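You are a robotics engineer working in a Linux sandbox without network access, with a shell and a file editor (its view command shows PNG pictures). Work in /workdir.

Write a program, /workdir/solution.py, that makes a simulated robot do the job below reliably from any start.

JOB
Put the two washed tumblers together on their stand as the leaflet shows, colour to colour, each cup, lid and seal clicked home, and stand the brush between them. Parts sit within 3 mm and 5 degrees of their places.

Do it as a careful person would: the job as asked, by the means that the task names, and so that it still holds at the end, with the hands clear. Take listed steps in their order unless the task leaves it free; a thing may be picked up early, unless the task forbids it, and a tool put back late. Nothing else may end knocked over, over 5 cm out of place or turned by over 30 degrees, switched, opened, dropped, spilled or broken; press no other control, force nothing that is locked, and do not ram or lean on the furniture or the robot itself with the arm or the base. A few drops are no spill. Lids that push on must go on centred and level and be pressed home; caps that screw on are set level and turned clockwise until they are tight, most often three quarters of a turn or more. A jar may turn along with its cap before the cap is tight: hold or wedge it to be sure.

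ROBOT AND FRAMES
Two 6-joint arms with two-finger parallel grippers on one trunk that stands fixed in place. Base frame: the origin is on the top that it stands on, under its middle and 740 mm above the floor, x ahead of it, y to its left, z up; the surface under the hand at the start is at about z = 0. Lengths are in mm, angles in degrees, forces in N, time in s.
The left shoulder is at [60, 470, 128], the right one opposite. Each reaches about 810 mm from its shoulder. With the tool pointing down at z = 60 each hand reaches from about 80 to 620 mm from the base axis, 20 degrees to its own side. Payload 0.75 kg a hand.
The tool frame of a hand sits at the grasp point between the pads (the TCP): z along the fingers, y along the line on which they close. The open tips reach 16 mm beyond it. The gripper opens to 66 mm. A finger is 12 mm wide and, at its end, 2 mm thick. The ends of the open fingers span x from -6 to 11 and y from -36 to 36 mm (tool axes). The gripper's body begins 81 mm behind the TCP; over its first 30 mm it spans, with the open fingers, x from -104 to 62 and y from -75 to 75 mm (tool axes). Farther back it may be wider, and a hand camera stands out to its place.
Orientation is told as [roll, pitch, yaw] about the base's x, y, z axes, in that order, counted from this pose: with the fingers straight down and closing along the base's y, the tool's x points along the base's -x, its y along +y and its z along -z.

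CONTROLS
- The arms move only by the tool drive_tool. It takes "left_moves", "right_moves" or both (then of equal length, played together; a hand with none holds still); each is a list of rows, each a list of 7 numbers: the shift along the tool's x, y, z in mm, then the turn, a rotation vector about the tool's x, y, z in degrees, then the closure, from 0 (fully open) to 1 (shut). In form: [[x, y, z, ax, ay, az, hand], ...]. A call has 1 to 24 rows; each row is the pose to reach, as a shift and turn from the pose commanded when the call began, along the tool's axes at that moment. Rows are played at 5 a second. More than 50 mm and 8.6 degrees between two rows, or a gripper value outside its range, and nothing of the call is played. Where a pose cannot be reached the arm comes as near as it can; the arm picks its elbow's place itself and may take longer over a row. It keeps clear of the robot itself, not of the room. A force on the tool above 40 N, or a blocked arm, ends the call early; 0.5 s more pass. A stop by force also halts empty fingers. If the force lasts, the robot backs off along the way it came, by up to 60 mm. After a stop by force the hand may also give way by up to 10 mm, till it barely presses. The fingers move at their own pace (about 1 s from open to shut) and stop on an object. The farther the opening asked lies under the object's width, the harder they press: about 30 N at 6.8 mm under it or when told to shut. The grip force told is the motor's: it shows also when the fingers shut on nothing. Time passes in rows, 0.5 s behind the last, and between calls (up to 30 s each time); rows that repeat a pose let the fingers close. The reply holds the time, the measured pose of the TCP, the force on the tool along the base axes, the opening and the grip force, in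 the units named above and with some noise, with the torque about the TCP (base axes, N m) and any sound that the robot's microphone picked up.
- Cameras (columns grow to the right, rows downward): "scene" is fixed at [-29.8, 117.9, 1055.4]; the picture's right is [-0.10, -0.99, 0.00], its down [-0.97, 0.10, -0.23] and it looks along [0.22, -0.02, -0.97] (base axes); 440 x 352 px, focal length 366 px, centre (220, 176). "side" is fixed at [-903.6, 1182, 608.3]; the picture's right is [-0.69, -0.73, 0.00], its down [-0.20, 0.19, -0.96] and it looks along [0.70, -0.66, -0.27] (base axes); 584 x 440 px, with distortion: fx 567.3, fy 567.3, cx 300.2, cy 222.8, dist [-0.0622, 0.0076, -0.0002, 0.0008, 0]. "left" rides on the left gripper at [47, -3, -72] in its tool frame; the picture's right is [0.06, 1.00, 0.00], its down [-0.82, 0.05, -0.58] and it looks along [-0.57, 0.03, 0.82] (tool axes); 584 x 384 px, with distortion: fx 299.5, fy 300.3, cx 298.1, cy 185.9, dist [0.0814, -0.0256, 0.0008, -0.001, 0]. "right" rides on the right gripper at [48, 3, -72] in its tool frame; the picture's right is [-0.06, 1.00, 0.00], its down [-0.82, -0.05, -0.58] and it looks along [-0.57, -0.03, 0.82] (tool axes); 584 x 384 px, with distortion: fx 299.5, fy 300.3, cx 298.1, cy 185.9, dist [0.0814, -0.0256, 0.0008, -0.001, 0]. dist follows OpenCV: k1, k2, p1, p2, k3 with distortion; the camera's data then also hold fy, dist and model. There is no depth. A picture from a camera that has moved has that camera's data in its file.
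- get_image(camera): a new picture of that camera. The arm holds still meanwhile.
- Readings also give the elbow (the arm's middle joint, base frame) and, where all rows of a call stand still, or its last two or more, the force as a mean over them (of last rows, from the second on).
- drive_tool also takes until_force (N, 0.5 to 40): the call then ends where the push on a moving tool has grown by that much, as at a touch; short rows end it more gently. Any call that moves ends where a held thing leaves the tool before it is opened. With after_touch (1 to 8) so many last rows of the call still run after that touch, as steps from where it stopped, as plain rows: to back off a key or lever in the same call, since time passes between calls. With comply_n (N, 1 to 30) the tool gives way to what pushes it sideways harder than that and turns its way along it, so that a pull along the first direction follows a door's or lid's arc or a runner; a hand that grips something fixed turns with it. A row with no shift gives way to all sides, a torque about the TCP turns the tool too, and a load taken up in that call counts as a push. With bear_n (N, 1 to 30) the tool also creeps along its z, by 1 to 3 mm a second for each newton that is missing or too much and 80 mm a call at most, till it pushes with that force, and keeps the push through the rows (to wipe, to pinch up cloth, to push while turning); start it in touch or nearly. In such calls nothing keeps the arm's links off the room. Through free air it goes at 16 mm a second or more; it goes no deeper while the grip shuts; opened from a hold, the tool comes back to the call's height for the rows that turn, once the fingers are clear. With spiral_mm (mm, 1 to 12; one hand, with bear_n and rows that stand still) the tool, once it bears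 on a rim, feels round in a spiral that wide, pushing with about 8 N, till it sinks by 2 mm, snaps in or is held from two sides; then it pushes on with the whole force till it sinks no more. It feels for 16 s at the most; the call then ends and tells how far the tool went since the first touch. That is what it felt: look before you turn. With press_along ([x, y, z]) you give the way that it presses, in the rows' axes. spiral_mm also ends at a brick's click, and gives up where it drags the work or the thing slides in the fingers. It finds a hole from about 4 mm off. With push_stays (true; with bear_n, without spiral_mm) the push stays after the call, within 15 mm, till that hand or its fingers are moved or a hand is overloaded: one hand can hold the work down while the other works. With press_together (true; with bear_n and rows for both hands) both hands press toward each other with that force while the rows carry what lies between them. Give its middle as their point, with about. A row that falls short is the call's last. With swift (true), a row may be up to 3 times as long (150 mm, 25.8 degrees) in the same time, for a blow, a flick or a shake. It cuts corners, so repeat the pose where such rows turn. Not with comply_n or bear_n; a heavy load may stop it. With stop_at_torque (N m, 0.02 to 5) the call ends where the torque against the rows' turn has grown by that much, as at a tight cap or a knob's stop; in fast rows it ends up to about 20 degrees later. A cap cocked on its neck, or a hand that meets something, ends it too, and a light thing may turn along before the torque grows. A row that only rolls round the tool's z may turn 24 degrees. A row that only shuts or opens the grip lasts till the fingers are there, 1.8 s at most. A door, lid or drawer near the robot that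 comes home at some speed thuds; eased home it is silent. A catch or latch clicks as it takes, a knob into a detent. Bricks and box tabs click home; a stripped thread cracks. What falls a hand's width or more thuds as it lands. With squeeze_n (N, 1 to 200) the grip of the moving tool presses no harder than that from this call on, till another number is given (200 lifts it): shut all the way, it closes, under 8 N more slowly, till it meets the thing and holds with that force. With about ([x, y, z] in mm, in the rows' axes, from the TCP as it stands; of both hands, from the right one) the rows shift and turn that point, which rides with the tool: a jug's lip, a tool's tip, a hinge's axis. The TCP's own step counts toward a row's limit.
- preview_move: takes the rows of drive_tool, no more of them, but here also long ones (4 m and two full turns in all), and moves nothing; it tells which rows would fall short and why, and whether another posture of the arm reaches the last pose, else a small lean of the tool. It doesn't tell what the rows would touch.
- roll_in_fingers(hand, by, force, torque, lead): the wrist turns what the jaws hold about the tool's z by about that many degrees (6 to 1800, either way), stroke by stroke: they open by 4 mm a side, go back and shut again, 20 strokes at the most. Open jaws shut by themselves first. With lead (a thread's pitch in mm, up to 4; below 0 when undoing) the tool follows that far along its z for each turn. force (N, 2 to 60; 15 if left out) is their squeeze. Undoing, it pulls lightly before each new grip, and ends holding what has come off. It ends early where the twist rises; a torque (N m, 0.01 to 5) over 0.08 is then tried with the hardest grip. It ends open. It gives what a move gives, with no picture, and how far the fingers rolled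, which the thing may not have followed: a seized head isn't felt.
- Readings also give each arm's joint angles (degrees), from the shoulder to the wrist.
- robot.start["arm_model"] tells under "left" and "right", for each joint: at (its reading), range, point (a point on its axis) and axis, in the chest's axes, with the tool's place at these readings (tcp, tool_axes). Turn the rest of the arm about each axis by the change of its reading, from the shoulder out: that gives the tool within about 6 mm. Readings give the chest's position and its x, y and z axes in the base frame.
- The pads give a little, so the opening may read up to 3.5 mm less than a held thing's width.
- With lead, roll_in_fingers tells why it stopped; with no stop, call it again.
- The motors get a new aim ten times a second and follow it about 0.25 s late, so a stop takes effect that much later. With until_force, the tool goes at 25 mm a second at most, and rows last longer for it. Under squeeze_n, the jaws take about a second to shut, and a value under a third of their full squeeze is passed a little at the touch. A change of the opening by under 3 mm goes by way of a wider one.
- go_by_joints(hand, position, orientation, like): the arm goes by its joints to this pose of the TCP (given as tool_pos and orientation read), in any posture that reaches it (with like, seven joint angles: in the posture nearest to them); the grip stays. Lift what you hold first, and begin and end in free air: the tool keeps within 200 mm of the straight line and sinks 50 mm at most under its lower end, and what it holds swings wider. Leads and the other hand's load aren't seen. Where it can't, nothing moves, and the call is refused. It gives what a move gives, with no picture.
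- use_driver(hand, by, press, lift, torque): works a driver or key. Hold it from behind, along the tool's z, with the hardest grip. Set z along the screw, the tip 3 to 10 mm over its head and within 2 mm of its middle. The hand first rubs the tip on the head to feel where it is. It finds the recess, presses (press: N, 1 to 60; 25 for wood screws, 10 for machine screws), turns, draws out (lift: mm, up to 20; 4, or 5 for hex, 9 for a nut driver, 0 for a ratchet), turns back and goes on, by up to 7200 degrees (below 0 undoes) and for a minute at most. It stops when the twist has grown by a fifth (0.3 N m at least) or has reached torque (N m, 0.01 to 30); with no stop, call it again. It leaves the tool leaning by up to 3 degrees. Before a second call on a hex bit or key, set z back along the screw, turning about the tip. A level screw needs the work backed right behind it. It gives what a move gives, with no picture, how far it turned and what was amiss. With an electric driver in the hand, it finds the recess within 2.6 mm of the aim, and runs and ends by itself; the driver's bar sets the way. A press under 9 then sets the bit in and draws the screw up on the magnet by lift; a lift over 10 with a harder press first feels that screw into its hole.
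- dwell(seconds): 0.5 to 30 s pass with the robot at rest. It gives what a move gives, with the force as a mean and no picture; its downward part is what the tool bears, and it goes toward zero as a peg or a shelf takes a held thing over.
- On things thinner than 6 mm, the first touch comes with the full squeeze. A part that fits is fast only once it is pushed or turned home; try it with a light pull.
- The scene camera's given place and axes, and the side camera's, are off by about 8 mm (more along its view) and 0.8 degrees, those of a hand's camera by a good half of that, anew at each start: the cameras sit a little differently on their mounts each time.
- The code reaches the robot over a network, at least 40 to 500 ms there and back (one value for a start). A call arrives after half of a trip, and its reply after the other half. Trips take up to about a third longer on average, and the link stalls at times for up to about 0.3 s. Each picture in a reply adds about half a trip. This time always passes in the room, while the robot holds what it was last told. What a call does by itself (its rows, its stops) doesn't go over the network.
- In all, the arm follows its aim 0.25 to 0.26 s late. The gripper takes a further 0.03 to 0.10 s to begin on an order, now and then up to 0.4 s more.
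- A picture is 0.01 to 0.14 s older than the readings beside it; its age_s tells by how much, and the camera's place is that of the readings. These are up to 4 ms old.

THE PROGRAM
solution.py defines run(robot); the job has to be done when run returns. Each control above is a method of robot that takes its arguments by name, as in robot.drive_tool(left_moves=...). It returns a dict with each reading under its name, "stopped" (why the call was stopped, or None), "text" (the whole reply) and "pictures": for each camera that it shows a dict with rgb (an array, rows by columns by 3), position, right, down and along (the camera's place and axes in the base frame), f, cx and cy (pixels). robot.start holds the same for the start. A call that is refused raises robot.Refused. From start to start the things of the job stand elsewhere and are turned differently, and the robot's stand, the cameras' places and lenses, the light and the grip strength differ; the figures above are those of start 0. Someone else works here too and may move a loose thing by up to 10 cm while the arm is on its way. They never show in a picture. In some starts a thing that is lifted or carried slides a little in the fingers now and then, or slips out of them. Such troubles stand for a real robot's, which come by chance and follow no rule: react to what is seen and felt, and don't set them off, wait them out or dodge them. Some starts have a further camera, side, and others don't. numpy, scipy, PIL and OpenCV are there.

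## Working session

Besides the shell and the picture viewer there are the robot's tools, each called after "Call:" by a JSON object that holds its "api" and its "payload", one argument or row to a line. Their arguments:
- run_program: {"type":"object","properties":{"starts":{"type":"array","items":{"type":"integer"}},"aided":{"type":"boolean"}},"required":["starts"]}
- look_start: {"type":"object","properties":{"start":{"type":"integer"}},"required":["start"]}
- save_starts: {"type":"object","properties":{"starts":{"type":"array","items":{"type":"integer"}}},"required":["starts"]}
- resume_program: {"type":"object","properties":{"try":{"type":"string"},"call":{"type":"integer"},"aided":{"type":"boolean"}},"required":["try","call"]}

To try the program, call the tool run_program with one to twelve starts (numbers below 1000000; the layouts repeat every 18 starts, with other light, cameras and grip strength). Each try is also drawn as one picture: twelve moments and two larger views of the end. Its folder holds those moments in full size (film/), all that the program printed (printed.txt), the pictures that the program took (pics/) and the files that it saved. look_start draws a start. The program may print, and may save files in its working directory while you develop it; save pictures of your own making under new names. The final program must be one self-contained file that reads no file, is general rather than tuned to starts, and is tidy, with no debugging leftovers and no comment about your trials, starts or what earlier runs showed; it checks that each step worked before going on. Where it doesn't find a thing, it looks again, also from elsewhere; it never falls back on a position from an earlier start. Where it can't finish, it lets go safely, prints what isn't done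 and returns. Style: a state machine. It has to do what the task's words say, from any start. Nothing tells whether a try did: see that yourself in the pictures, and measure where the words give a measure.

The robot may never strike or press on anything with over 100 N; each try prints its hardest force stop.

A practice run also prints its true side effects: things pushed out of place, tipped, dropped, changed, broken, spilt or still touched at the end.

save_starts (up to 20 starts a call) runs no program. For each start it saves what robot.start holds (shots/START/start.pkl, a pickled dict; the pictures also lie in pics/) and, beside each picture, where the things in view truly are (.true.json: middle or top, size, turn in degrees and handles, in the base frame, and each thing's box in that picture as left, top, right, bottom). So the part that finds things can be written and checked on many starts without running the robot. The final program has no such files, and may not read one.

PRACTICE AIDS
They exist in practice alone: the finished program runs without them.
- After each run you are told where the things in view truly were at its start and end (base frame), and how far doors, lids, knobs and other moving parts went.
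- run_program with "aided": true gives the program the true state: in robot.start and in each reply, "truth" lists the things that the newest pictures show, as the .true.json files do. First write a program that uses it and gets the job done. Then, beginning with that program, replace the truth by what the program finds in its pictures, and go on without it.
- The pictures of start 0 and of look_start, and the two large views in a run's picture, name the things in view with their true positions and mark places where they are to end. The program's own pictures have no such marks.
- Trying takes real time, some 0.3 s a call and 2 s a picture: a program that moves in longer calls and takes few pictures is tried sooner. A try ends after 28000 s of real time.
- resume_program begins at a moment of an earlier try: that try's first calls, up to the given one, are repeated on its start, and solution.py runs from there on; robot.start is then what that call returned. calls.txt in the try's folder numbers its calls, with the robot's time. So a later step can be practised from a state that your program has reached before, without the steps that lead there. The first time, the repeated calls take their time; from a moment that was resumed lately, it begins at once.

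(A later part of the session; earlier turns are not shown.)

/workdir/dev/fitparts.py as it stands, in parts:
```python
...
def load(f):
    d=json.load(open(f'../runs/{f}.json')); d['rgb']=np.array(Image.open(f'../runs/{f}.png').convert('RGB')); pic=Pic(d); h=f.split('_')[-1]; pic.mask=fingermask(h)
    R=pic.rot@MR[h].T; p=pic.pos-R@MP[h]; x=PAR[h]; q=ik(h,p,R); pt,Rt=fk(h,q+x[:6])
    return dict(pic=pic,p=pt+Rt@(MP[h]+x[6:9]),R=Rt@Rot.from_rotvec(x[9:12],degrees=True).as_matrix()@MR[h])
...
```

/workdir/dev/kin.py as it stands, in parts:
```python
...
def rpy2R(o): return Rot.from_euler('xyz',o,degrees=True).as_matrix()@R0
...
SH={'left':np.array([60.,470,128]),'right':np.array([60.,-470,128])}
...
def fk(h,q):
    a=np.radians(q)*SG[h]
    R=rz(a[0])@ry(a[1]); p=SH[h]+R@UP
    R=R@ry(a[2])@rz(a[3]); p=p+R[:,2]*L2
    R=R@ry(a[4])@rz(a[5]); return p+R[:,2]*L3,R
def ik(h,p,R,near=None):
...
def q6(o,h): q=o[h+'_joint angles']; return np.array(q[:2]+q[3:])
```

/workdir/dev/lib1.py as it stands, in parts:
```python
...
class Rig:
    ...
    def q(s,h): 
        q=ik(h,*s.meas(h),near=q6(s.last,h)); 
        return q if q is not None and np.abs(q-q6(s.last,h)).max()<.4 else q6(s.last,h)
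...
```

View /tmp/m.png

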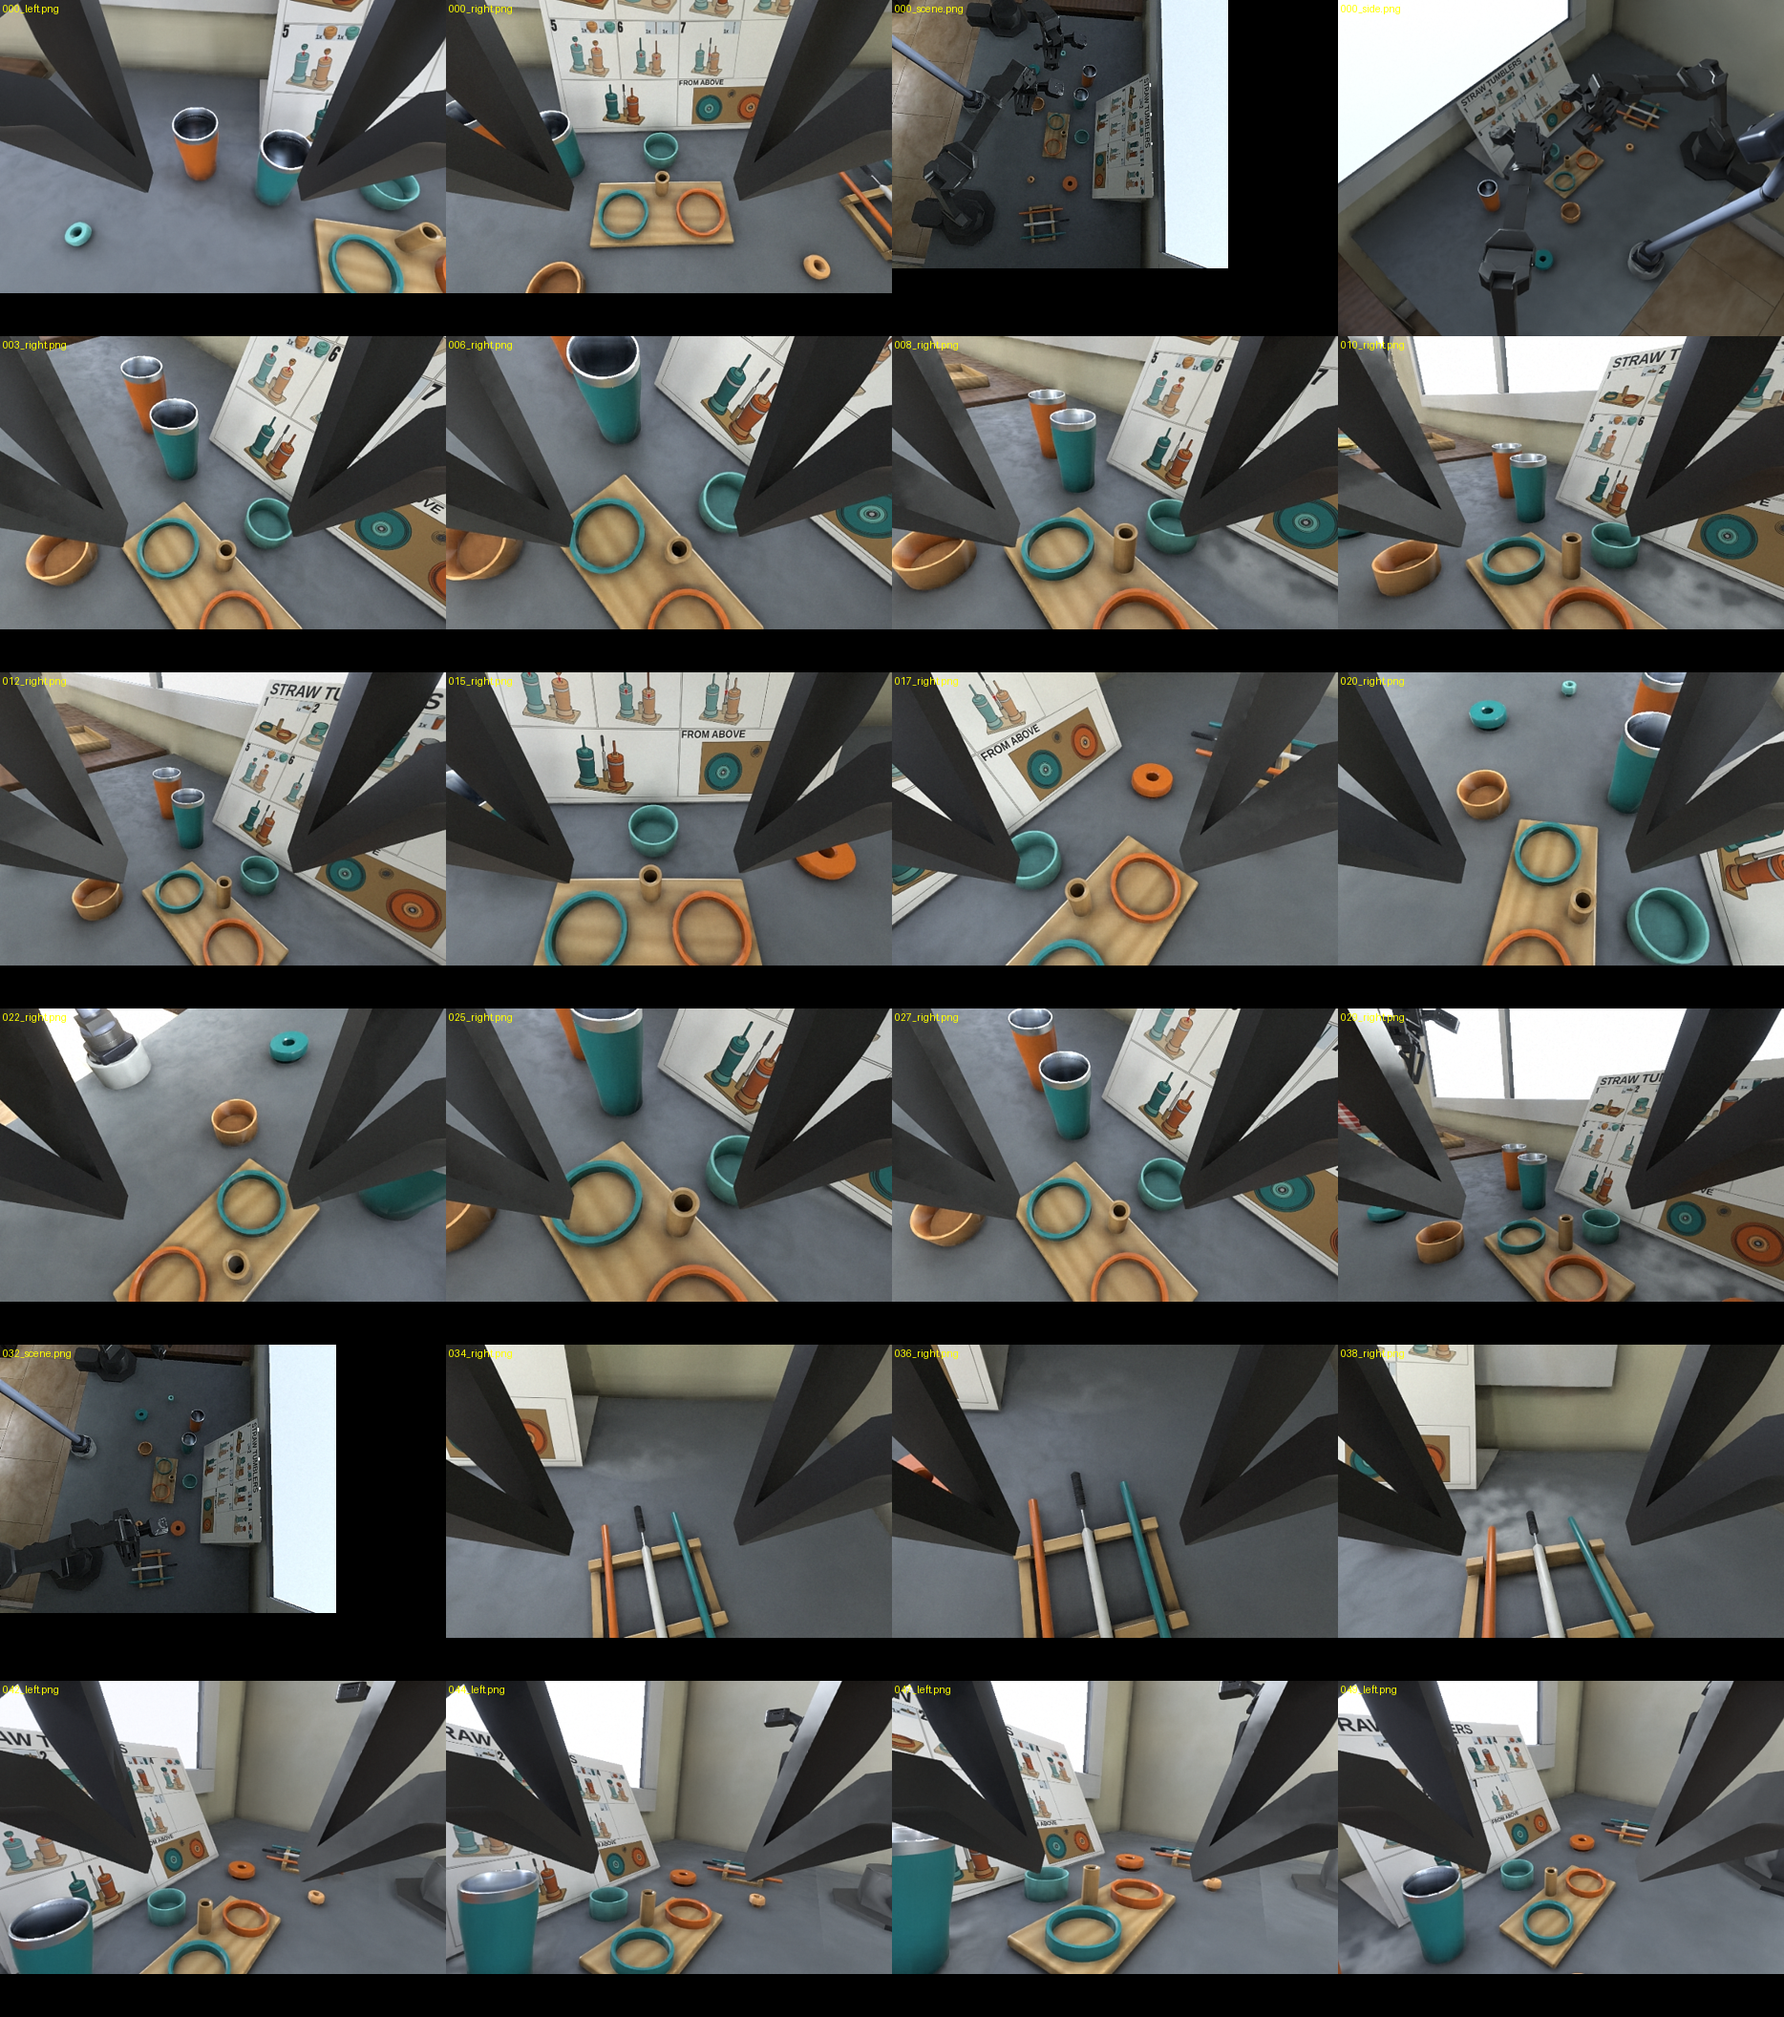

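```bash
cd /workdir/dev; ls -la ../runs/*/*.pkl; cat > stiff.py <<'E'
import pickle,numpy as np
from kin import *
np.set_printoptions(precision=3,suppress=True,linewidth=170)
def jac(h,q):
    p,R=fk(h,q); J=np.zeros((6,6))
    for j in range(6):
        d=q.copy(); d[j]+=.01; p2,R2=fk(h,d); J[:3,j]=(p2-p)/np.radians(.01)/1000; J[3:,j]=Rot.from_matrix(R2@R.T).as_rotvec()/np.radians(.01)
    return J
for run in ('007_start3','008_start3'):
  L=pickle.load(open(f'../runs/{run}/log.pkl','rb'))
  cmd={}; rows={'left':[],'right':[]}
  s=L[0][2]
  for h in SH:
    cmd[h]=fk(h,q6(s,h)-np.array([0,.8,.45,0,.05,0]))
  for n,k,o in L[1:]:
    if n!='drive_tool': continue
    for h in SH:
      if h+'_moves' in k:
        r=k[h+'_moves'][-1]; p,R=cmd[h]; cmd[h]=(p+R@r[:3],R@Rot.from_rotvec(r[3:6],degrees=True).as_matrix())
        pm,Rm=np.array(o[h+'_tool_pos']),rpy2R(o[h+'_orientation']); qm=ik(h,pm,Rm,q6(o,h))
        if o['stopped'] or 'out of reach' in o['text']: cmd[h]=(pm,Rm); continue
        qc=ik(h,*cmd[h],near=qm)
        tau=jac(h,qm).T@np.r_[o[h+'_contact_force'],o[h+'_ft_torque']]
        rows[h].append(np.r_[qm-qc,tau,qm])
  for h in SH:
    A=np.array(rows[h]); print(run,h,len(A))
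    if len(A)<8: continue
    for j in range(6):
        a=np.radians(A[:,12:]); s1=np.sin(a[:,1]+A0); s2=np.sin(a[:,1]+a[:,2])
        X=np.c_[A[:,6+j],np.ones(len(A)),s1,s2]; c=np.linalg.lstsq(X,A[:,j],rcond=None)[0]
        print('  j',j,c,'res',np.std(A[:,j]-X@c).round(3),'tau range',A[:,6+j].min().round(2),A[:,6+j].max().round(2))
print(L[5][2]['text'])
E
python3 stiff.py
```

```text
-rw-r--r-- 1 agent agent  9412839 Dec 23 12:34 ../runs/003_start0/log.pkl
-rw-r--r-- 1 agent agent  2772685 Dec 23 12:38 ../runs/004_start0/log.pkl
-rw-r--r-- 1 agent agent    25528 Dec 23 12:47 ../runs/006_start3/D.pkl
-rw-r--r-- 1 agent agent  2916610 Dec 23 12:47 ../runs/006_start3/log.pkl
-rw-r--r-- 1 agent agent 24172946 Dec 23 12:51 ../runs/007_start3/log.pkl
-rw-r--r-- 1 agent agent 15438909 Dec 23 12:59 ../runs/008_start3/log.pkl
007_start3 left 25
  j 0 [-0.1    0.452  0.299 -0.577] res 0.16 tau range -0.6 0.53
  j 1 [ 0.451  1.412 -0.095 -0.848] res 0.433 tau range -0.81 0.79
  j 2 [ 0.648 -0.888 -0.623  1.674] res 0.367 tau range -0.99 1.21
  j 3 [-1.544 -3.243  0.743  3.309] res 2.641 tau range -0.14 0.09
  j 4 [-0.308  1.858  0.141 -1.924] res 0.379 tau range -0.59 0.83
  j 5 [17.173  3.883 -0.688 -4.165] res 2.668 tau range -0.04 0.05
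007_start3 right 17
  j 0 [-0.061  0.921 -0.258 -0.761] res 0.142 tau range -0.59 0.38
  j 1 [-0.05   6.422  0.355 -5.929] res 0.666 tau range -0.64 0.72
  j 2 [ 0.56   0.921  0.415 -0.467] res 0.338 tau range -1.05 1.26
  j 3 [-0.32  -3.076 -0.041  2.975] res 0.115 tau range -0.23 0.18
  j 4 [-0.287 -1.197 -0.454  1.351] res 0.242 tau range -0.77 0.75
  j 5 [-1.072  6.443 -0.224 -6.386] res 0.214 tau range -0.03 0.04
008_start3 left 8
  j 0 [   0.055 -756.014   16.726  763.465] res 0.058 tau range -0.29 0.32
  j 1 [ -0.036 -19.367   2.122  20.889] res 0.062 tau range -0.31 0.4
  j 2 [   0.168 -382.581   12.308  387.693] res 0.067 tau range -0.86 -0.0
  j 3 [   -0.605  4757.788  -119.98  -4808.478] res 0.307 tau range -0.09 0.09
  j 4 [  -0.327  586.366  -17.197 -593.157] res 0.03 tau range -0.41 -0.08
  j 5 [   -6.95  -1882.089    45.139  1901.848] res 0.171 tau range -0.04 0.04
008_start3 right 16
  j 0 [  -0.03  -261.705   -1.823  262.938] res 0.045 tau range -0.36 0.28
  j 1 [  -0.066  637.212    5.411 -639.823] res 0.055 tau range -0.44 0.45
  j 2 [ 0.192  5.199 -0.932 -4.34 ] res 0.094 tau range -1.14 1.05
  j 3 [   0.319 -301.963   -2.701  303.315] res 0.107 tau range -0.1 0.17
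  j 4 [  0.111  50.467   0.347 -50.732] res 0.106 tau range -0.54 0.69
  j 5 [   7.723 -145.376   -1.078  146.145] res 0.131 tau range -0.03 0.03
taken
```

```bash
cd /workdir/dev; cat e4.py; cat ../runs/006_start3/printed.txt | head -70
```

```text
def run(robot):
    g=Rig(robot); rng=np.random.default_rng(1); D=[]
    try:
      for h,p,lean in[('right',[340,-110,170],0),('right',[300,-330,170],0),('left',[330,20,190],25)]:
        if h=='left': pp=[300,-330,220]; g.goto('right',pp,radial('right',pp))
        R=radial(h,p,lean); q0=ik(h,np.array(p,float),R)
        g.call('go_by_joints',hand=h,position=[float(x) for x in p],orientation=[float(x) for x in R2rpy(R)]); g.cmd[h]=(np.array(p,float),R)
        qc=ik(h,*g.cmd[h],near=g.q(h)); q0=qc.copy(); D.append((h,qc,g.q(h),0,0))
        for i in range(50):
            qn=q0+rng.normal(size=6)*np.array([.5,1,1,.6,.8,.6])*(1 if i%10 else 5) if i%2==0 else qc+rng.normal(size=6)*.25
            n=[1,3][rng.integers(2)] if i%10>2 else 3; hold=[0,2][rng.integers(2)]
            g.play(h,[fk(h,qc+(qn-qc)*k/n) for k in range(1,n+1)]+[fk(h,qn)]*hold); qc=qn
            D.append((h,qc,g.q(h),n,hold))
    finally:
        pickle.dump(D,open('D.pkl','wb')); g.save()
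```

```bash
mkdir -p /workdir/src; cd /workdir
cat > src/a_geometry.py <<'E'
import cv2
import numpy as np
from scipy.spatial.transform import Rotation

# ---------------------------------------------------------------- geometry

UP = np.array([0., 0., 1.])
FINGERS_DOWN = np.diag([-1., 1., -1.])


def unit(v):
    return v / np.maximum(np.linalg.norm(v, axis=-1, keepdims=True), 1e-9)


def turn(axis, degrees):
    """Rotation matrix about coordinate axis 0, 1 or 2."""
    c, s = np.cos(np.radians(degrees)), np.sin(np.radians(degrees))
    i, j = (axis + 1) % 3, (axis + 2) % 3
    m = np.eye(3)
    m[i, i], m[i, j], m[j, i], m[j, j] = c, -s, s, c
    return m


def pose(position=(0, 0, 0), rotation=None):
    m = np.eye(4)
    m[:3, 3] = position
    if rotation is not None:
        m[:3, :3] = rotation
    return m


def inverse(m):
    return pose(-m[:3, :3].T @ m[:3, 3], m[:3, :3].T)


def apply(m, points):
    return np.asarray(points, float) @ m[:3, :3].T + m[:3, 3]


def raised(m, dz):
    return pose(UP * dz) @ m


def step_pose(step):
    """Pose of a six-vector: shift in mm, then rotation vector in degrees."""
    return pose(step[:3], cv2.Rodrigues(np.radians(step[3:]).astype(float))[0])


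def pose_step(m):
    return np.r_[m[:3, 3], Rotation.from_matrix(m[:3, :3]).as_rotvec(degrees=True)]


def adjoint(m):
    """Carries a small six-vector step from frame m into the frame that m is given in."""
    (x, y, z), r = np.radians(m[:3, 3]), m[:3, :3]
    a = np.zeros((6, 6))
    a[:3, :3] = a[3:, 3:] = r
    a[:3, 3:] = np.array([[0, -z, y], [z, 0, -x], [-y, x, 0]]) @ r
    return a


def bearing(v):
    return np.degrees(np.arctan2(v[1], v[0]))


def angle_between(a, b):
    return np.degrees(np.arccos(np.clip(unit(a) @ unit(b), -1, 1)))


def leaning(heading, lean):
    """Tool rotation with level jaws, the fingers leaning from straight down toward heading."""
    return turn(2, heading) @ turn(1, -lean) @ FINGERS_DOWN


# -------------------------------------------------------------- kinematics

SHOULDER = {'left': np.array([60., 470., 128.]), 'right': np.array([60., -470., 128.])}
JOINT_SIGN = {'left': np.array([-1., 1, 1, -1, 1, -1]), 'right': np.ones(6)}
JOINT_AXIS = (2, 1, 1, 2, 1, 2)
LINKS = np.array([[0, 0, 0], [59.55, 0, 300], [0, 0, 0], [0, 0, 300], [0, 0, 0], [0, 0, 199.7]])
JOINT_LOW = np.array([-170., -95., 22., -168., 12., -170.])
JOINT_HIGH = np.array([170., 65., 165., 168., 121., 170.])


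def forward(side, q, twists=False):
    """Tool pose for joint angles; on request also each joint's step per degree."""
    p, r, columns = SHOULDER[side], np.eye(3), []
    for axis, sign, angle, link in zip(JOINT_AXIS, JOINT_SIGN[side], q, LINKS):
        if twists:
            columns.append(adjoint(pose(p, r))[:, 3 + axis] * sign)
        r = r @ turn(axis, sign * angle)
        p = p + r @ link
    return (pose(p, r), np.array(columns).T) if twists else pose(p, r)


def backward(side, tool):
    """Joint angles for a tool pose (elbow up, wrist bent forward), or None out of reach."""
    upper, fore = np.linalg.norm(LINKS[1]), LINKS[3, 2]
    crook = np.arctan2(LINKS[1, 0], LINKS[1, 2])
    wrist = tool[:3, 3] - tool[:3, 2] * LINKS[5, 2] - SHOULDER[side]
    c = (wrist @ wrist - upper ** 2 - fore ** 2) / (2 * upper * fore)
    if abs(c) > 1:
        return None
    bend = np.arccos(c)
    lift = np.arctan2(np.hypot(*wrist[:2]), wrist[2]) - np.arctan2(fore * np.sin(bend), upper + fore * c)
    arm = np.r_[bearing(wrist), np.degrees([lift - crook, bend + crook])]
    m = (turn(2, arm[0]) @ turn(1, arm[1] + arm[2])).T @ tool[:3, :3]
    hand = np.degrees([np.arctan2(m[1, 2], m[0, 2]), np.arccos(np.clip(m[2, 2], -1, 1)),
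                       np.arctan2(m[2, 1], -m[2, 0])])
    return np.r_[arm, hand] * JOINT_SIGN[side]


def joint_margin(q):
    return -1. if q is None else min((q - JOINT_LOW).min(), (JOINT_HIGH - q).min())


def joint_load(side, q):
    """Rough share of the arm's weight that each joint bears."""
    elbow = turn(2, q[0] * JOINT_SIGN[side][0]) @ turn(1, q[1] + q[2])
    hand = np.cross(forward(side, q)[:3, 2], -UP)
    pitch = hand @ (elbow @ turn(2, q[3] * JOINT_SIGN[side][3]))[:, 1]
    fore = np.sin(np.radians(q[1] + q[2]))
    return np.array([0, .55 * np.sin(np.radians(q[1] + 11)) + .35 * fore + .1 * pitch,
                     .75 * fore + .25 * pitch, hand @ elbow[:, 2] * JOINT_SIGN[side][3], pitch, 0])
E
cat > dev/x1.py <<'E'

import pickle
class Drive:
    LAG = np.array([[.22, .5, .9, .25, .35, .2], [-.22, .1, 0., -.25, -.25, -.2]])
    def __init__(s, robot, side, log):
        s.robot, s.side, s.log = robot, side, log
        s.closure = 0.; s.read(robot.start); s.learned = np.zeros((2, 6)); s.way = np.zeros(6, int)
        s.aim = s.q - s.lag(s.q).mean(0)
    def lag(s, q):
        l = s.LAG + s.learned; l[0, 1] += 1.4 * joint_load(s.side, q)[1]; return l
    def read(s, o):
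        s.o = o; q = np.delete(o[s.side + '_joint angles'], 2)
        told = pose(o[s.side + '_tool_pos'], Rotation.from_euler('xyz', o[s.side + '_orientation'], degrees=True).as_matrix() @ FINGERS_DOWN)
        tool, tw = forward(s.side, q, True); J = np.vstack([adjoint(inverse(tool)) @ tw, np.eye(6)])
        w = np.r_[[.4] * 3, np.ones(9)]
        s.q = q + np.linalg.lstsq(J * w[:, None], np.r_[pose_step(inverse(tool) @ told), np.zeros(6)] * w, rcond=None)[0]
    def send(s, aims, **k):
        for i in range(0, len(aims), 24):
            base = inverse(forward(s.side, s.aim)); part = aims[i:i + 24]
            rows = [[*map(float, pose_step(base @ forward(s.side, a))), s.closure] for a in part]
            o = s.robot.drive_tool(**{s.side + '_moves': rows}, **k); s.read(o); s.aim = part[-1].copy()
            s.log.append(('drive', s.side, s.aim.copy(), s.q.copy(), o))
            if o['stopped'] or 'out of reach' in o['text']:
                print('STOP', o['text']); s.aim = s.q.copy(); break
        return o
    def move(s, goal, step=42., ease=1., dead=.04):
        q0 = s.q.copy(); d = goal - q0; way = (d > 0).astype(int); mv = np.abs(d) > dead
        lag = s.lag(goal)[way, range(6)]
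        first = np.where(mv, q0 - s.lag(q0)[way, range(6)], s.aim); last = np.where(mv, goal - lag, s.aim)
        t = np.linspace(0, 1, 9); P = [forward(s.side, first + (last - first) * x) for x in t]
        st = [pose_step(inverse(a) @ b) for a, b in zip(P, P[1:])]
        L = 8 * max(max(np.linalg.norm(x[:3]), np.linalg.norm(x[3:]) * 5.6) for x in st) + 1e-6
        marks = [0.]; v = ease
        while marks[-1] < L: marks.append(marks[-1] + min(v, step, max(10, (L - marks[-1]) * .6))); v *= 2.2
        f = 1 - np.array(marks[-2::-1]) / marks[-1]
        o = s.send([first + (last - first) * x for x in f])
        ok = np.abs(s.q - q0) > .1; e = s.q - s.aim
        for j in np.flatnonzero(ok & mv): s.learned[way[j], j] += .7 * (e - lag)[j]
        return o
def run(robot):
    log = []; rng = np.random.default_rng(0); np.set_printoptions(precision=2, suppress=True, linewidth=170)
    T = [t for t in robot.start['truth']]
    try:
      for side in ('right', 'left'):
        a = Drive(robot, side, log); sg = -1 if side == 'right' else 1
        def at(p, lean, dh=0): return pose(p, leaning(bearing(np.array(p) - SHOULDER[side]) + dh, lean))
        T0 = at([280, sg * 330, 230], 0); robot.go_by_joints(hand=side, position=[280, sg * 330, 230], orientation=list(map(float, Rotation.from_matrix(T0[:3, :3] @ FINGERS_DOWN).as_euler('xyz', degrees=True))))
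        a.aim = backward(side, T0); a.send([a.aim])
        n = 0
        while n < 9:
            G = at([rng.uniform(200, 340), sg * rng.uniform(-40, 300), 150], rng.uniform(0, 40), rng.uniform(-25, 25))
            if min(joint_margin(backward(side, raised(G, z))) for z in (0, 60)) < 2: continue
            ease = (.5, 1.5, 4.)[n % 3]; n += 1
            a.move(backward(side, raised(G, 60)), ease=8); out = []
            for z in (20, 12, 8, 5, -5):
                W = raised(G, z); a.move(backward(side, W), ease=ease); out.append(forward(side, a.q)[:3, 3] - W[:3, 3]); log.append(('goal', side, backward(side, W), ease))
            print(side, 'ease', ease, np.array(out).ravel())
        a.closure = 1.
        for r, lean in ((260, 0), (400, 0), (520, 25)):
            best = None
            for az in range(0, 85, 3):
                p = SHOULDER[side] + r * np.array([np.cos(np.radians(az)), -sg * np.sin(np.radians(az)), 0])
                c = min(np.hypot(*(p[:2] - t['centre'][:2])) - max(t['size'][0] / 2, t['size'][2] / 2) for t in T); c = min(c, 480 - p[0], np.hypot(*p[:2]) - 100)
                if best is None or c > best[0]: best = (c, p)
            print('press', r, best)
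            if best[0] < 70: continue
            G = at([*best[1][:2], 0], lean); a.move(backward(side, raised(G, 190)), ease=8); a.move(backward(side, raised(G, 110)), ease=8);a.move(backward(side, raised(G, 55)), ease=4)
            F0 = np.array(a.o[side + '_contact_force']); z = 55
            while z > -40:
                z -= 4; a.send([backward(side, raised(G, z))]); F = np.array(a.o[side + '_contact_force']); print(z, forward(side, a.q)[:3, 3], F, a.q - a.aim); log.append(('press', side, r))
                if F[2] > 26 or a.o['stopped']: break
            for k in range(4):
                z += 4; a.send([backward(side, raised(G, z))]); print(z, forward(side, a.q)[:3, 3], a.o[side + '_contact_force'], a.q - a.aim); log.append(('unpress', side, r))
            a.move(backward(side, raised(G, 110)), ease=8); a.move(backward(side, raised(G, 190)), ease=8)
        a.move(backward(side, at([250, sg * 400, 230], 0)), ease=8)
    finally: pickle.dump(log, open('log.pkl', 'wb'))
E
cat src/a_geometry.py dev/x1.py > solution.py
cd dev; python3 - <<'E'
import sys; sys.path.insert(0,'../src')
from a_geometry import *
import kin
for s in('left','right'):
    q=np.array([20,30,70,25,60,-40.]); T,tw=forward(s,q,True); p,R=kin.fk(s,q); print(np.abs(T[:3,3]-p).max(),np.abs(T[:3,:3]-R).max(),backward(s,T))
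    d=np.array([.1,-.1,.1,.2,-.1,.1]); print(pose_step(inverse(T)@forward(s,q+d)),adjoint(inverse(T))@tw@d)
E
```

```text
0.0 0.0 [ 20.  30.  70.  25.  60. -40.]
[-0.84180504 -1.39391561 -0.1296535   0.1180383  -0.17482145 -0.11426124] [-0.84355793 -1.39382422 -0.12796608  0.11782287 -0.1750751  -0.11402145]
0.0 0.0 [ 20.  30.  70.  25.  60. -40.]
[-0.84180504  1.39391561 -0.1296535  -0.1180383  -0.17482145  0.11426124] [-0.84355793  1.39382422 -0.12796608 -0.11782287 -0.1750751   0.11402145]
```

Call:
{"api": "run_program", "payload": {
  "starts": [0,5],
  "aided": true
}}

```text
start 0: the program ran to its end; ended at 271 s after 218 calls; force stops 0; side effects: none; picture: runs/009_start0/film.png
truly, at the start (base frame, mm): tumbler stand middle [353.0, 73.0, 29.0], turned -50.0 degrees; teal silicone boot middle [298.0, -89.0, 15.0], turned -76.0 degrees; teal straw middle [210.0, -365.0, 18.0], turned -122.0 degrees; orange silicone boot middle [132.0, 203.0, 15.0], turned -135.0 degrees; orange straw middle [257.0, -291.0, 18.0], turned -122.0 degrees; straw brush middle [250.0, -338.0, 19.0], turned -122.0 degrees; teal tumbler middle [428.0, 236.0, 53.0], turned -112.0 degrees; teal tumbler lid middle [247.0, 300.0, 11.0], turned -123.0 degrees; teal straw seal middle [336.0, 431.0, 10.0], turned -68.0 degrees; orange tumbler middle [494.0, 338.0, 53.0], turned 115.0 degrees; orange tumbler lid middle [430.0, -142.0, 11.0], turned -68.0 degrees; orange straw seal middle [354.0, -186.0, 10.0], turned -101.0 degrees; leaflet middle [583.0, 48.0, 133.0], turned -90.0 degrees; straw rest middle [233.0, -328.0, 10.0], turned -122.0 degrees
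truly, at the end (base frame, mm): tumbler stand middle [353.0, 73.0, 29.0], turned -50.0 degrees; teal silicone boot middle [298.0, -89.0, 15.0], turned -76.0 degrees; teal straw middle [210.0, -365.0, 18.0], turned -122.0 degrees; orange silicone boot middle [132.0, 203.0, 15.0], turned -135.0 degrees; orange straw middle [257.0, -291.0, 18.0], turned -122.0 degrees; straw brush middle [250.0, -338.0, 19.0], turned -122.0 degrees; teal tumbler middle [428.0, 236.0, 53.0], turned -112.0 degrees; teal tumbler lid middle [247.0, 300.0, 11.0], turned -123.0 degrees; teal straw seal middle [336.0, 431.0, 10.0], turned -68.0 degrees; orange tumbler middle [494.0, 338.0, 53.0], turned 115.0 degrees; orange tumbler lid middle [430.0, -142.0, 11.0], turned -68.0 degrees; orange straw seal middle [354.0, -186.0, 10.0], turned -101.0 degrees; straw rest middle [233.0, -328.0, 10.0], turned -122.0 degrees

39 [163.21  85.86  37.56] [0.1 0.  0.6] [ 0.    0.12  0.13 -0.09  0.35  0.03]
35 [163.22  86.17  33.79] [ 0.6 -0.6  1.2] [-0.01  0.06  0.19 -0.1   0.36  0.02]
31 [163.31  85.62  28.91] [-0.4  0.1  1.4] [-0.    0.25  0.08 -0.1   0.29  0.02]
27 [163.14  85.89  24.92] [0.1 0.2 0.9] [ 0.01  0.25  0.07 -0.09  0.39  0.03]
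23 [163.43  85.23  21.09] [-0.3 -0.5  1.4] [-0.01  0.3  -0.04 -0.1   0.37  0.02]
19 [163.52  84.7   17.75] [-0.6 -1.   1.2] [-0.    0.35 -0.28 -0.09  0.62  0.03]
15 [163.5   84.86  15.57] [-0.6  1.9 11.8] [-0.    0.09 -0.28 -0.09  0.82  0.03]
11 [163.51  84.83  15.5 ] [-1.9  6.7 19.5] [-0.   -0.41 -0.39 -0.09  1.31  0.03]
7 [163.52  84.87  15.53] [-3.3 10.5 27.7] [-0.01 -0.95 -0.45 -0.1   1.76  0.02]
11 [163.5   84.96  15.55] [-1.1, 4.8, 19.0] [-0.01 -0.55 -0.17 -0.1   1.01  0.02]
15 [163.41  84.96  15.54] [-0.8, 3.1, 10.0] [ 0.   -0.1   0.04 -0.09  0.36  0.03]
19 [163.22  86.06  15.76] [0.1, 0.8, 0.5] [-0.01  0.33  0.22 -0.1   0.1   0.02]
23 [162.55  88.31  15.65] [-0.3, 0.4, -0.1] [ 0.    0.78  0.46 -0.09  0.09  0.03]
press 520 (np.float64(88.44690154815991), array([194.59, -32.28, 128.  ]))
51 [193.58 -30.66  47.79] [-0.1 -0.6  0.4] [ 0.06  0.24  0.09 -0.01  0.3  -0.01]
47 [193.67 -31.14  44.29] [-0.3 -0.6  1.3] [ 0.07  0.28 -0.07 -0.01  0.43 -0.01]
43 [193.67 -31.58  39.33] [0.3 0.3 1.6] [ 0.08  0.44 -0.14 -0.01  0.33 -0.01]
39 [193.67 -30.61  34.92] [ 1.6 -1.3  0.6] [ 0.05  0.36  0.06  0.01  0.29 -0.08]
35 [193.88 -30.98  31.42] [ 0.9 -0.8  1. ] [ 0.04  0.36 -0.02  0.01  0.31 -0.08]
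31 [193.67 -30.5   27.16] [ 0.  -1.4  0.9] [ 0.04  0.31  0.13  0.01  0.2  -0.08]
27 [193.77 -30.72  23.65] [ 1.2 -0.5  1.9] [ 0.04  0.31  0.    0.01  0.36 -0.08]
23 [193.69 -30.87  20.42] [-0.2  0.4  1.1] [ 0.05  0.24 -0.04  0.02  0.45 -0.08]
19 [193.72 -30.4   16.29] [-1.3  0.9  6.9] [ 0.03  0.18  0.1   0.02  0.34 -0.09]
15 [193.72 -30.4   16.29] [-2.6  9.5 13.3] [ 0.03 -0.25 -0.07  0.02  0.94 -0.09]
11 [193.82 -30.88  16.35] [-3.  13.7 19.6] [ 0.04 -0.71 -0.1   0.02  1.14 -0.09]
7 [193.74 -31.1   16.05] [-4.8 16.8 25.2] [ 0.05 -1.25  0.15  0.03  0.93 -0.08]
3 [193.72 -31.12  16.02] [-6.7 22.6 30.6] [ 0.05 -1.73  0.13  0.03  1.31 -0.08]
7 [193.74 -31.26  16.03] [-3.8, 14.2, 21.8] [ 0.06 -1.29  0.3   0.03  0.62 -0.08]
11 [193.73 -31.24  16.06] [-2.8, 11.8, 16.4] [ 0.06 -0.82  0.36  0.03  0.21 -0.08]
15 [193.74 -31.36  16.13] [-1.0, 5.0, 9.0] [ 0.06 -0.32  0.32  0.03 -0.08 -0.08]
19 [193.67 -31.13  16.15] [-0.2, -0.4, 3.5] [ 0.06  0.14  0.38  0.02 -0.39 -0.08]

start 5: the program ran to its end; ended at 266 s after 197 calls; force stops 0; side effects: none; picture: runs/009_start5/film.png
truly, at the start (base frame, mm): tumbler stand middle [352.0, -117.0, 29.0], turned 0.0 degrees; teal silicone boot middle [166.0, 22.0, 15.0], turned 12.0 degrees; teal straw middle [294.0, -454.0, 18.0], turned -120.0 degrees; orange silicone boot middle [200.0, 247.0, 15.0], turned -120.0 degrees; orange straw middle [338.0, -378.0, 18.0], turned -120.0 degrees; straw brush middle [333.0, -424.0, 19.0], turned -120.0 degrees; teal tumbler middle [309.0, 9.0, 53.0], turned -108.0 degrees; teal tumbler lid middle [393.0, 102.0, 11.0], turned 115.0 degrees; teal straw seal middle [304.0, 140.0, 10.0], turned 73.0 degrees; orange tumbler middle [495.0, 209.0, 53.0], turned -62.0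 degrees; orange tumbler lid middle [413.0, -270.0, 11.0], turned -88.0 degrees; orange straw seal middle [270.0, -269.0, 10.0], turned -82.0 degrees; leaflet middle [587.0, -75.0, 133.0], turned -90.0 degrees; straw rest middle [316.0, -416.0, 10.0], turned -120.0 degrees
truly, at the end (base frame, mm): tumbler stand middle [352.0, -117.0, 29.0], turned 0.0 degrees; teal silicone boot middle [166.0, 22.0, 15.0], turned 12.0 degrees; teal straw middle [294.0, -454.0, 18.0], turned -120.0 degrees; orange silicone boot middle [200.0, 247.0, 15.0], turned -120.0 degrees; orange straw middle [338.0, -378.0, 18.0], turned -120.0 degrees; straw brush middle [333.0, -424.0, 19.0], turned -120.0 degrees; teal tumbler middle [309.0, 9.0, 53.0], turned -108.0 degrees; teal tumbler lid middle [393.0, 102.0, 11.0], turned 115.0 degrees; teal straw seal middle [304.0, 140.0, 10.0], turned 73.0 degrees; orange tumbler middle [495.0, 209.0, 53.0], turned -62.0 degrees; orange tumbler lid middle [413.0, -270.0, 11.0], turned -88.0 degrees; orange straw seal middle [270.0, -269.0, 10.0], turned -82.0 degrees; straw rest middle [316.0, -416.0, 10.0], turned -120.0 degrees
.11]
39 [313.89 416.21  39.79] [ 0.3 -0.9  1.1] [-0.01  0.04 -0.24 -0.05  0.59  0.11]
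35 [314.04 416.2   34.87] [0.5 0.6 1.6] [-0.01  0.24 -0.24 -0.06  0.47  0.11]
31 [313.82 416.25  30.23] [0.2 0.5 2. ] [ 0.01  0.29 -0.14 -0.08  0.3   0.13]
27 [313.08 416.37  27.1 ] [-0.2 -0.4  1. ] [ 0.01  0.01 -0.03 -0.08  0.44  0.13]
23 [313.48 416.35  22.33] [-0.2  0.   1.2] [ 0.    0.17 -0.02 -0.09  0.22  0.13]
19 [312.76 415.62  17.83] [ 0.2 -0.1  1.7] [ 0.19  0.22  0.05 -0.09  0.19  0.33]
15 [312.88 415.7   15.91] [-2.6  0.8 12.8] [ 0.17 -0.13 -0.08 -0.1   0.63  0.32]
11 [312.95 415.69  15.6 ] [-10.1   3.2  32.1] [ 0.17 -0.79 -0.27 -0.1   1.4   0.32]
15 [312.83 415.71  15.88] [-3.2, 0.2, 14.9] [ 0.17 -0.2   0.   -0.1   0.51  0.32]
19 [312.22 415.8   16.31] [-1.3, 0.3, -0.1] [ 0.18  0.42  0.22 -0.1  -0.1   0.33]
23 [309.07 416.58  16.49] [-0.7, 0.0, -2.1] [ 0.16  1.07  0.47 -0.11 -0.03  0.32]
27 [308.71 416.75  19.06] [0.3, 0.4, -2.1] [ 0.15  1.28  0.59 -0.12 -0.25  0.32]
press 400 (np.float64(71.98737992972652), array([370.86, 218.27, 128.  ]))
51 [369.34 217.79  49.06] [ 1.2 -0.1  1.4] [ 0.28  0.21  0.11 -0.2  -0.02  0.24]
47 [369.62 218.02  45.62] [-0.5 -0.5  0. ] [ 0.23  0.13  0.1  -0.2  -0.    0.21]
43 [370.11 217.75  41.31] [-0.3  0.5  0.7] [ 0.2   0.25 -0.01 -0.19 -0.02  0.15]
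39 [370.25 217.8   35.82] [0.1 0.  0.9] [ 0.19  0.47 -0.03 -0.19 -0.12  0.15]
35 [369.42 218.52  32.73] [0.  1.  0.9] [ 0.18  0.16  0.26 -0.19 -0.18  0.14]
31 [369.61 218.51  28.95] [ 0.1 -0.6  0.8] [ 0.17  0.17  0.2  -0.2  -0.12  0.14]
27 [369.83 218.64  25.09] [ 0.3 -0.5  1.1] [ 0.13  0.18  0.15 -0.2  -0.07  0.12]
23 [369.54 219.01  20.79] [0.7 0.6 0.7] [ 0.12  0.12  0.33 -0.2  -0.24  0.12]
19 [369.68 218.8   16.46] [0.  0.1 0.7] [ 0.13  0.22  0.23 -0.2  -0.2   0.12]
15 [369.74 218.99  15.27] [-2.6  2.2 15.4] [ 0.11 -0.1   0.1  -0.21  0.25  0.11]
11 [369.65 219.08  15.16] [-4.6  4.6 19.7] [ 0.1  -0.65  0.09 -0.21  0.61  0.11]
7 [369.65 219.08  15.16] [-10.2   7.2  24.3] [ 0.1  -1.11 -0.11 -0.21  1.27  0.11]
3 [369.73 219.09  15.08] [-13.1  10.5  33. ] [ 0.1  -1.55 -0.31 -0.21  1.91  0.11]
7 [369.65 219.08  15.08] [-11.0, 9.0, 29.5] [ 0.1  -1.09 -0.11 -0.21  1.26  0.11]
11 [369.63 219.09  15.21] [-7.2, 5.6, 18.9] [ 0.1  -0.64  0.07 -0.21  0.67  0.11]
15 [369.62 219.1   15.21] [-2.0, 3.0, 12.0] [ 0.1  -0.14  0.17 -0.21  0.18  0.11]
19 [369.47 219.24  15.46] [-1.0, 0.9, 1.2] [ 0.1   0.34  0.27 -0.21 -0.21  0.11]
press 520 (np.float64(41.969164091332914), array([220.69, -24.55, 128.  ]))
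```

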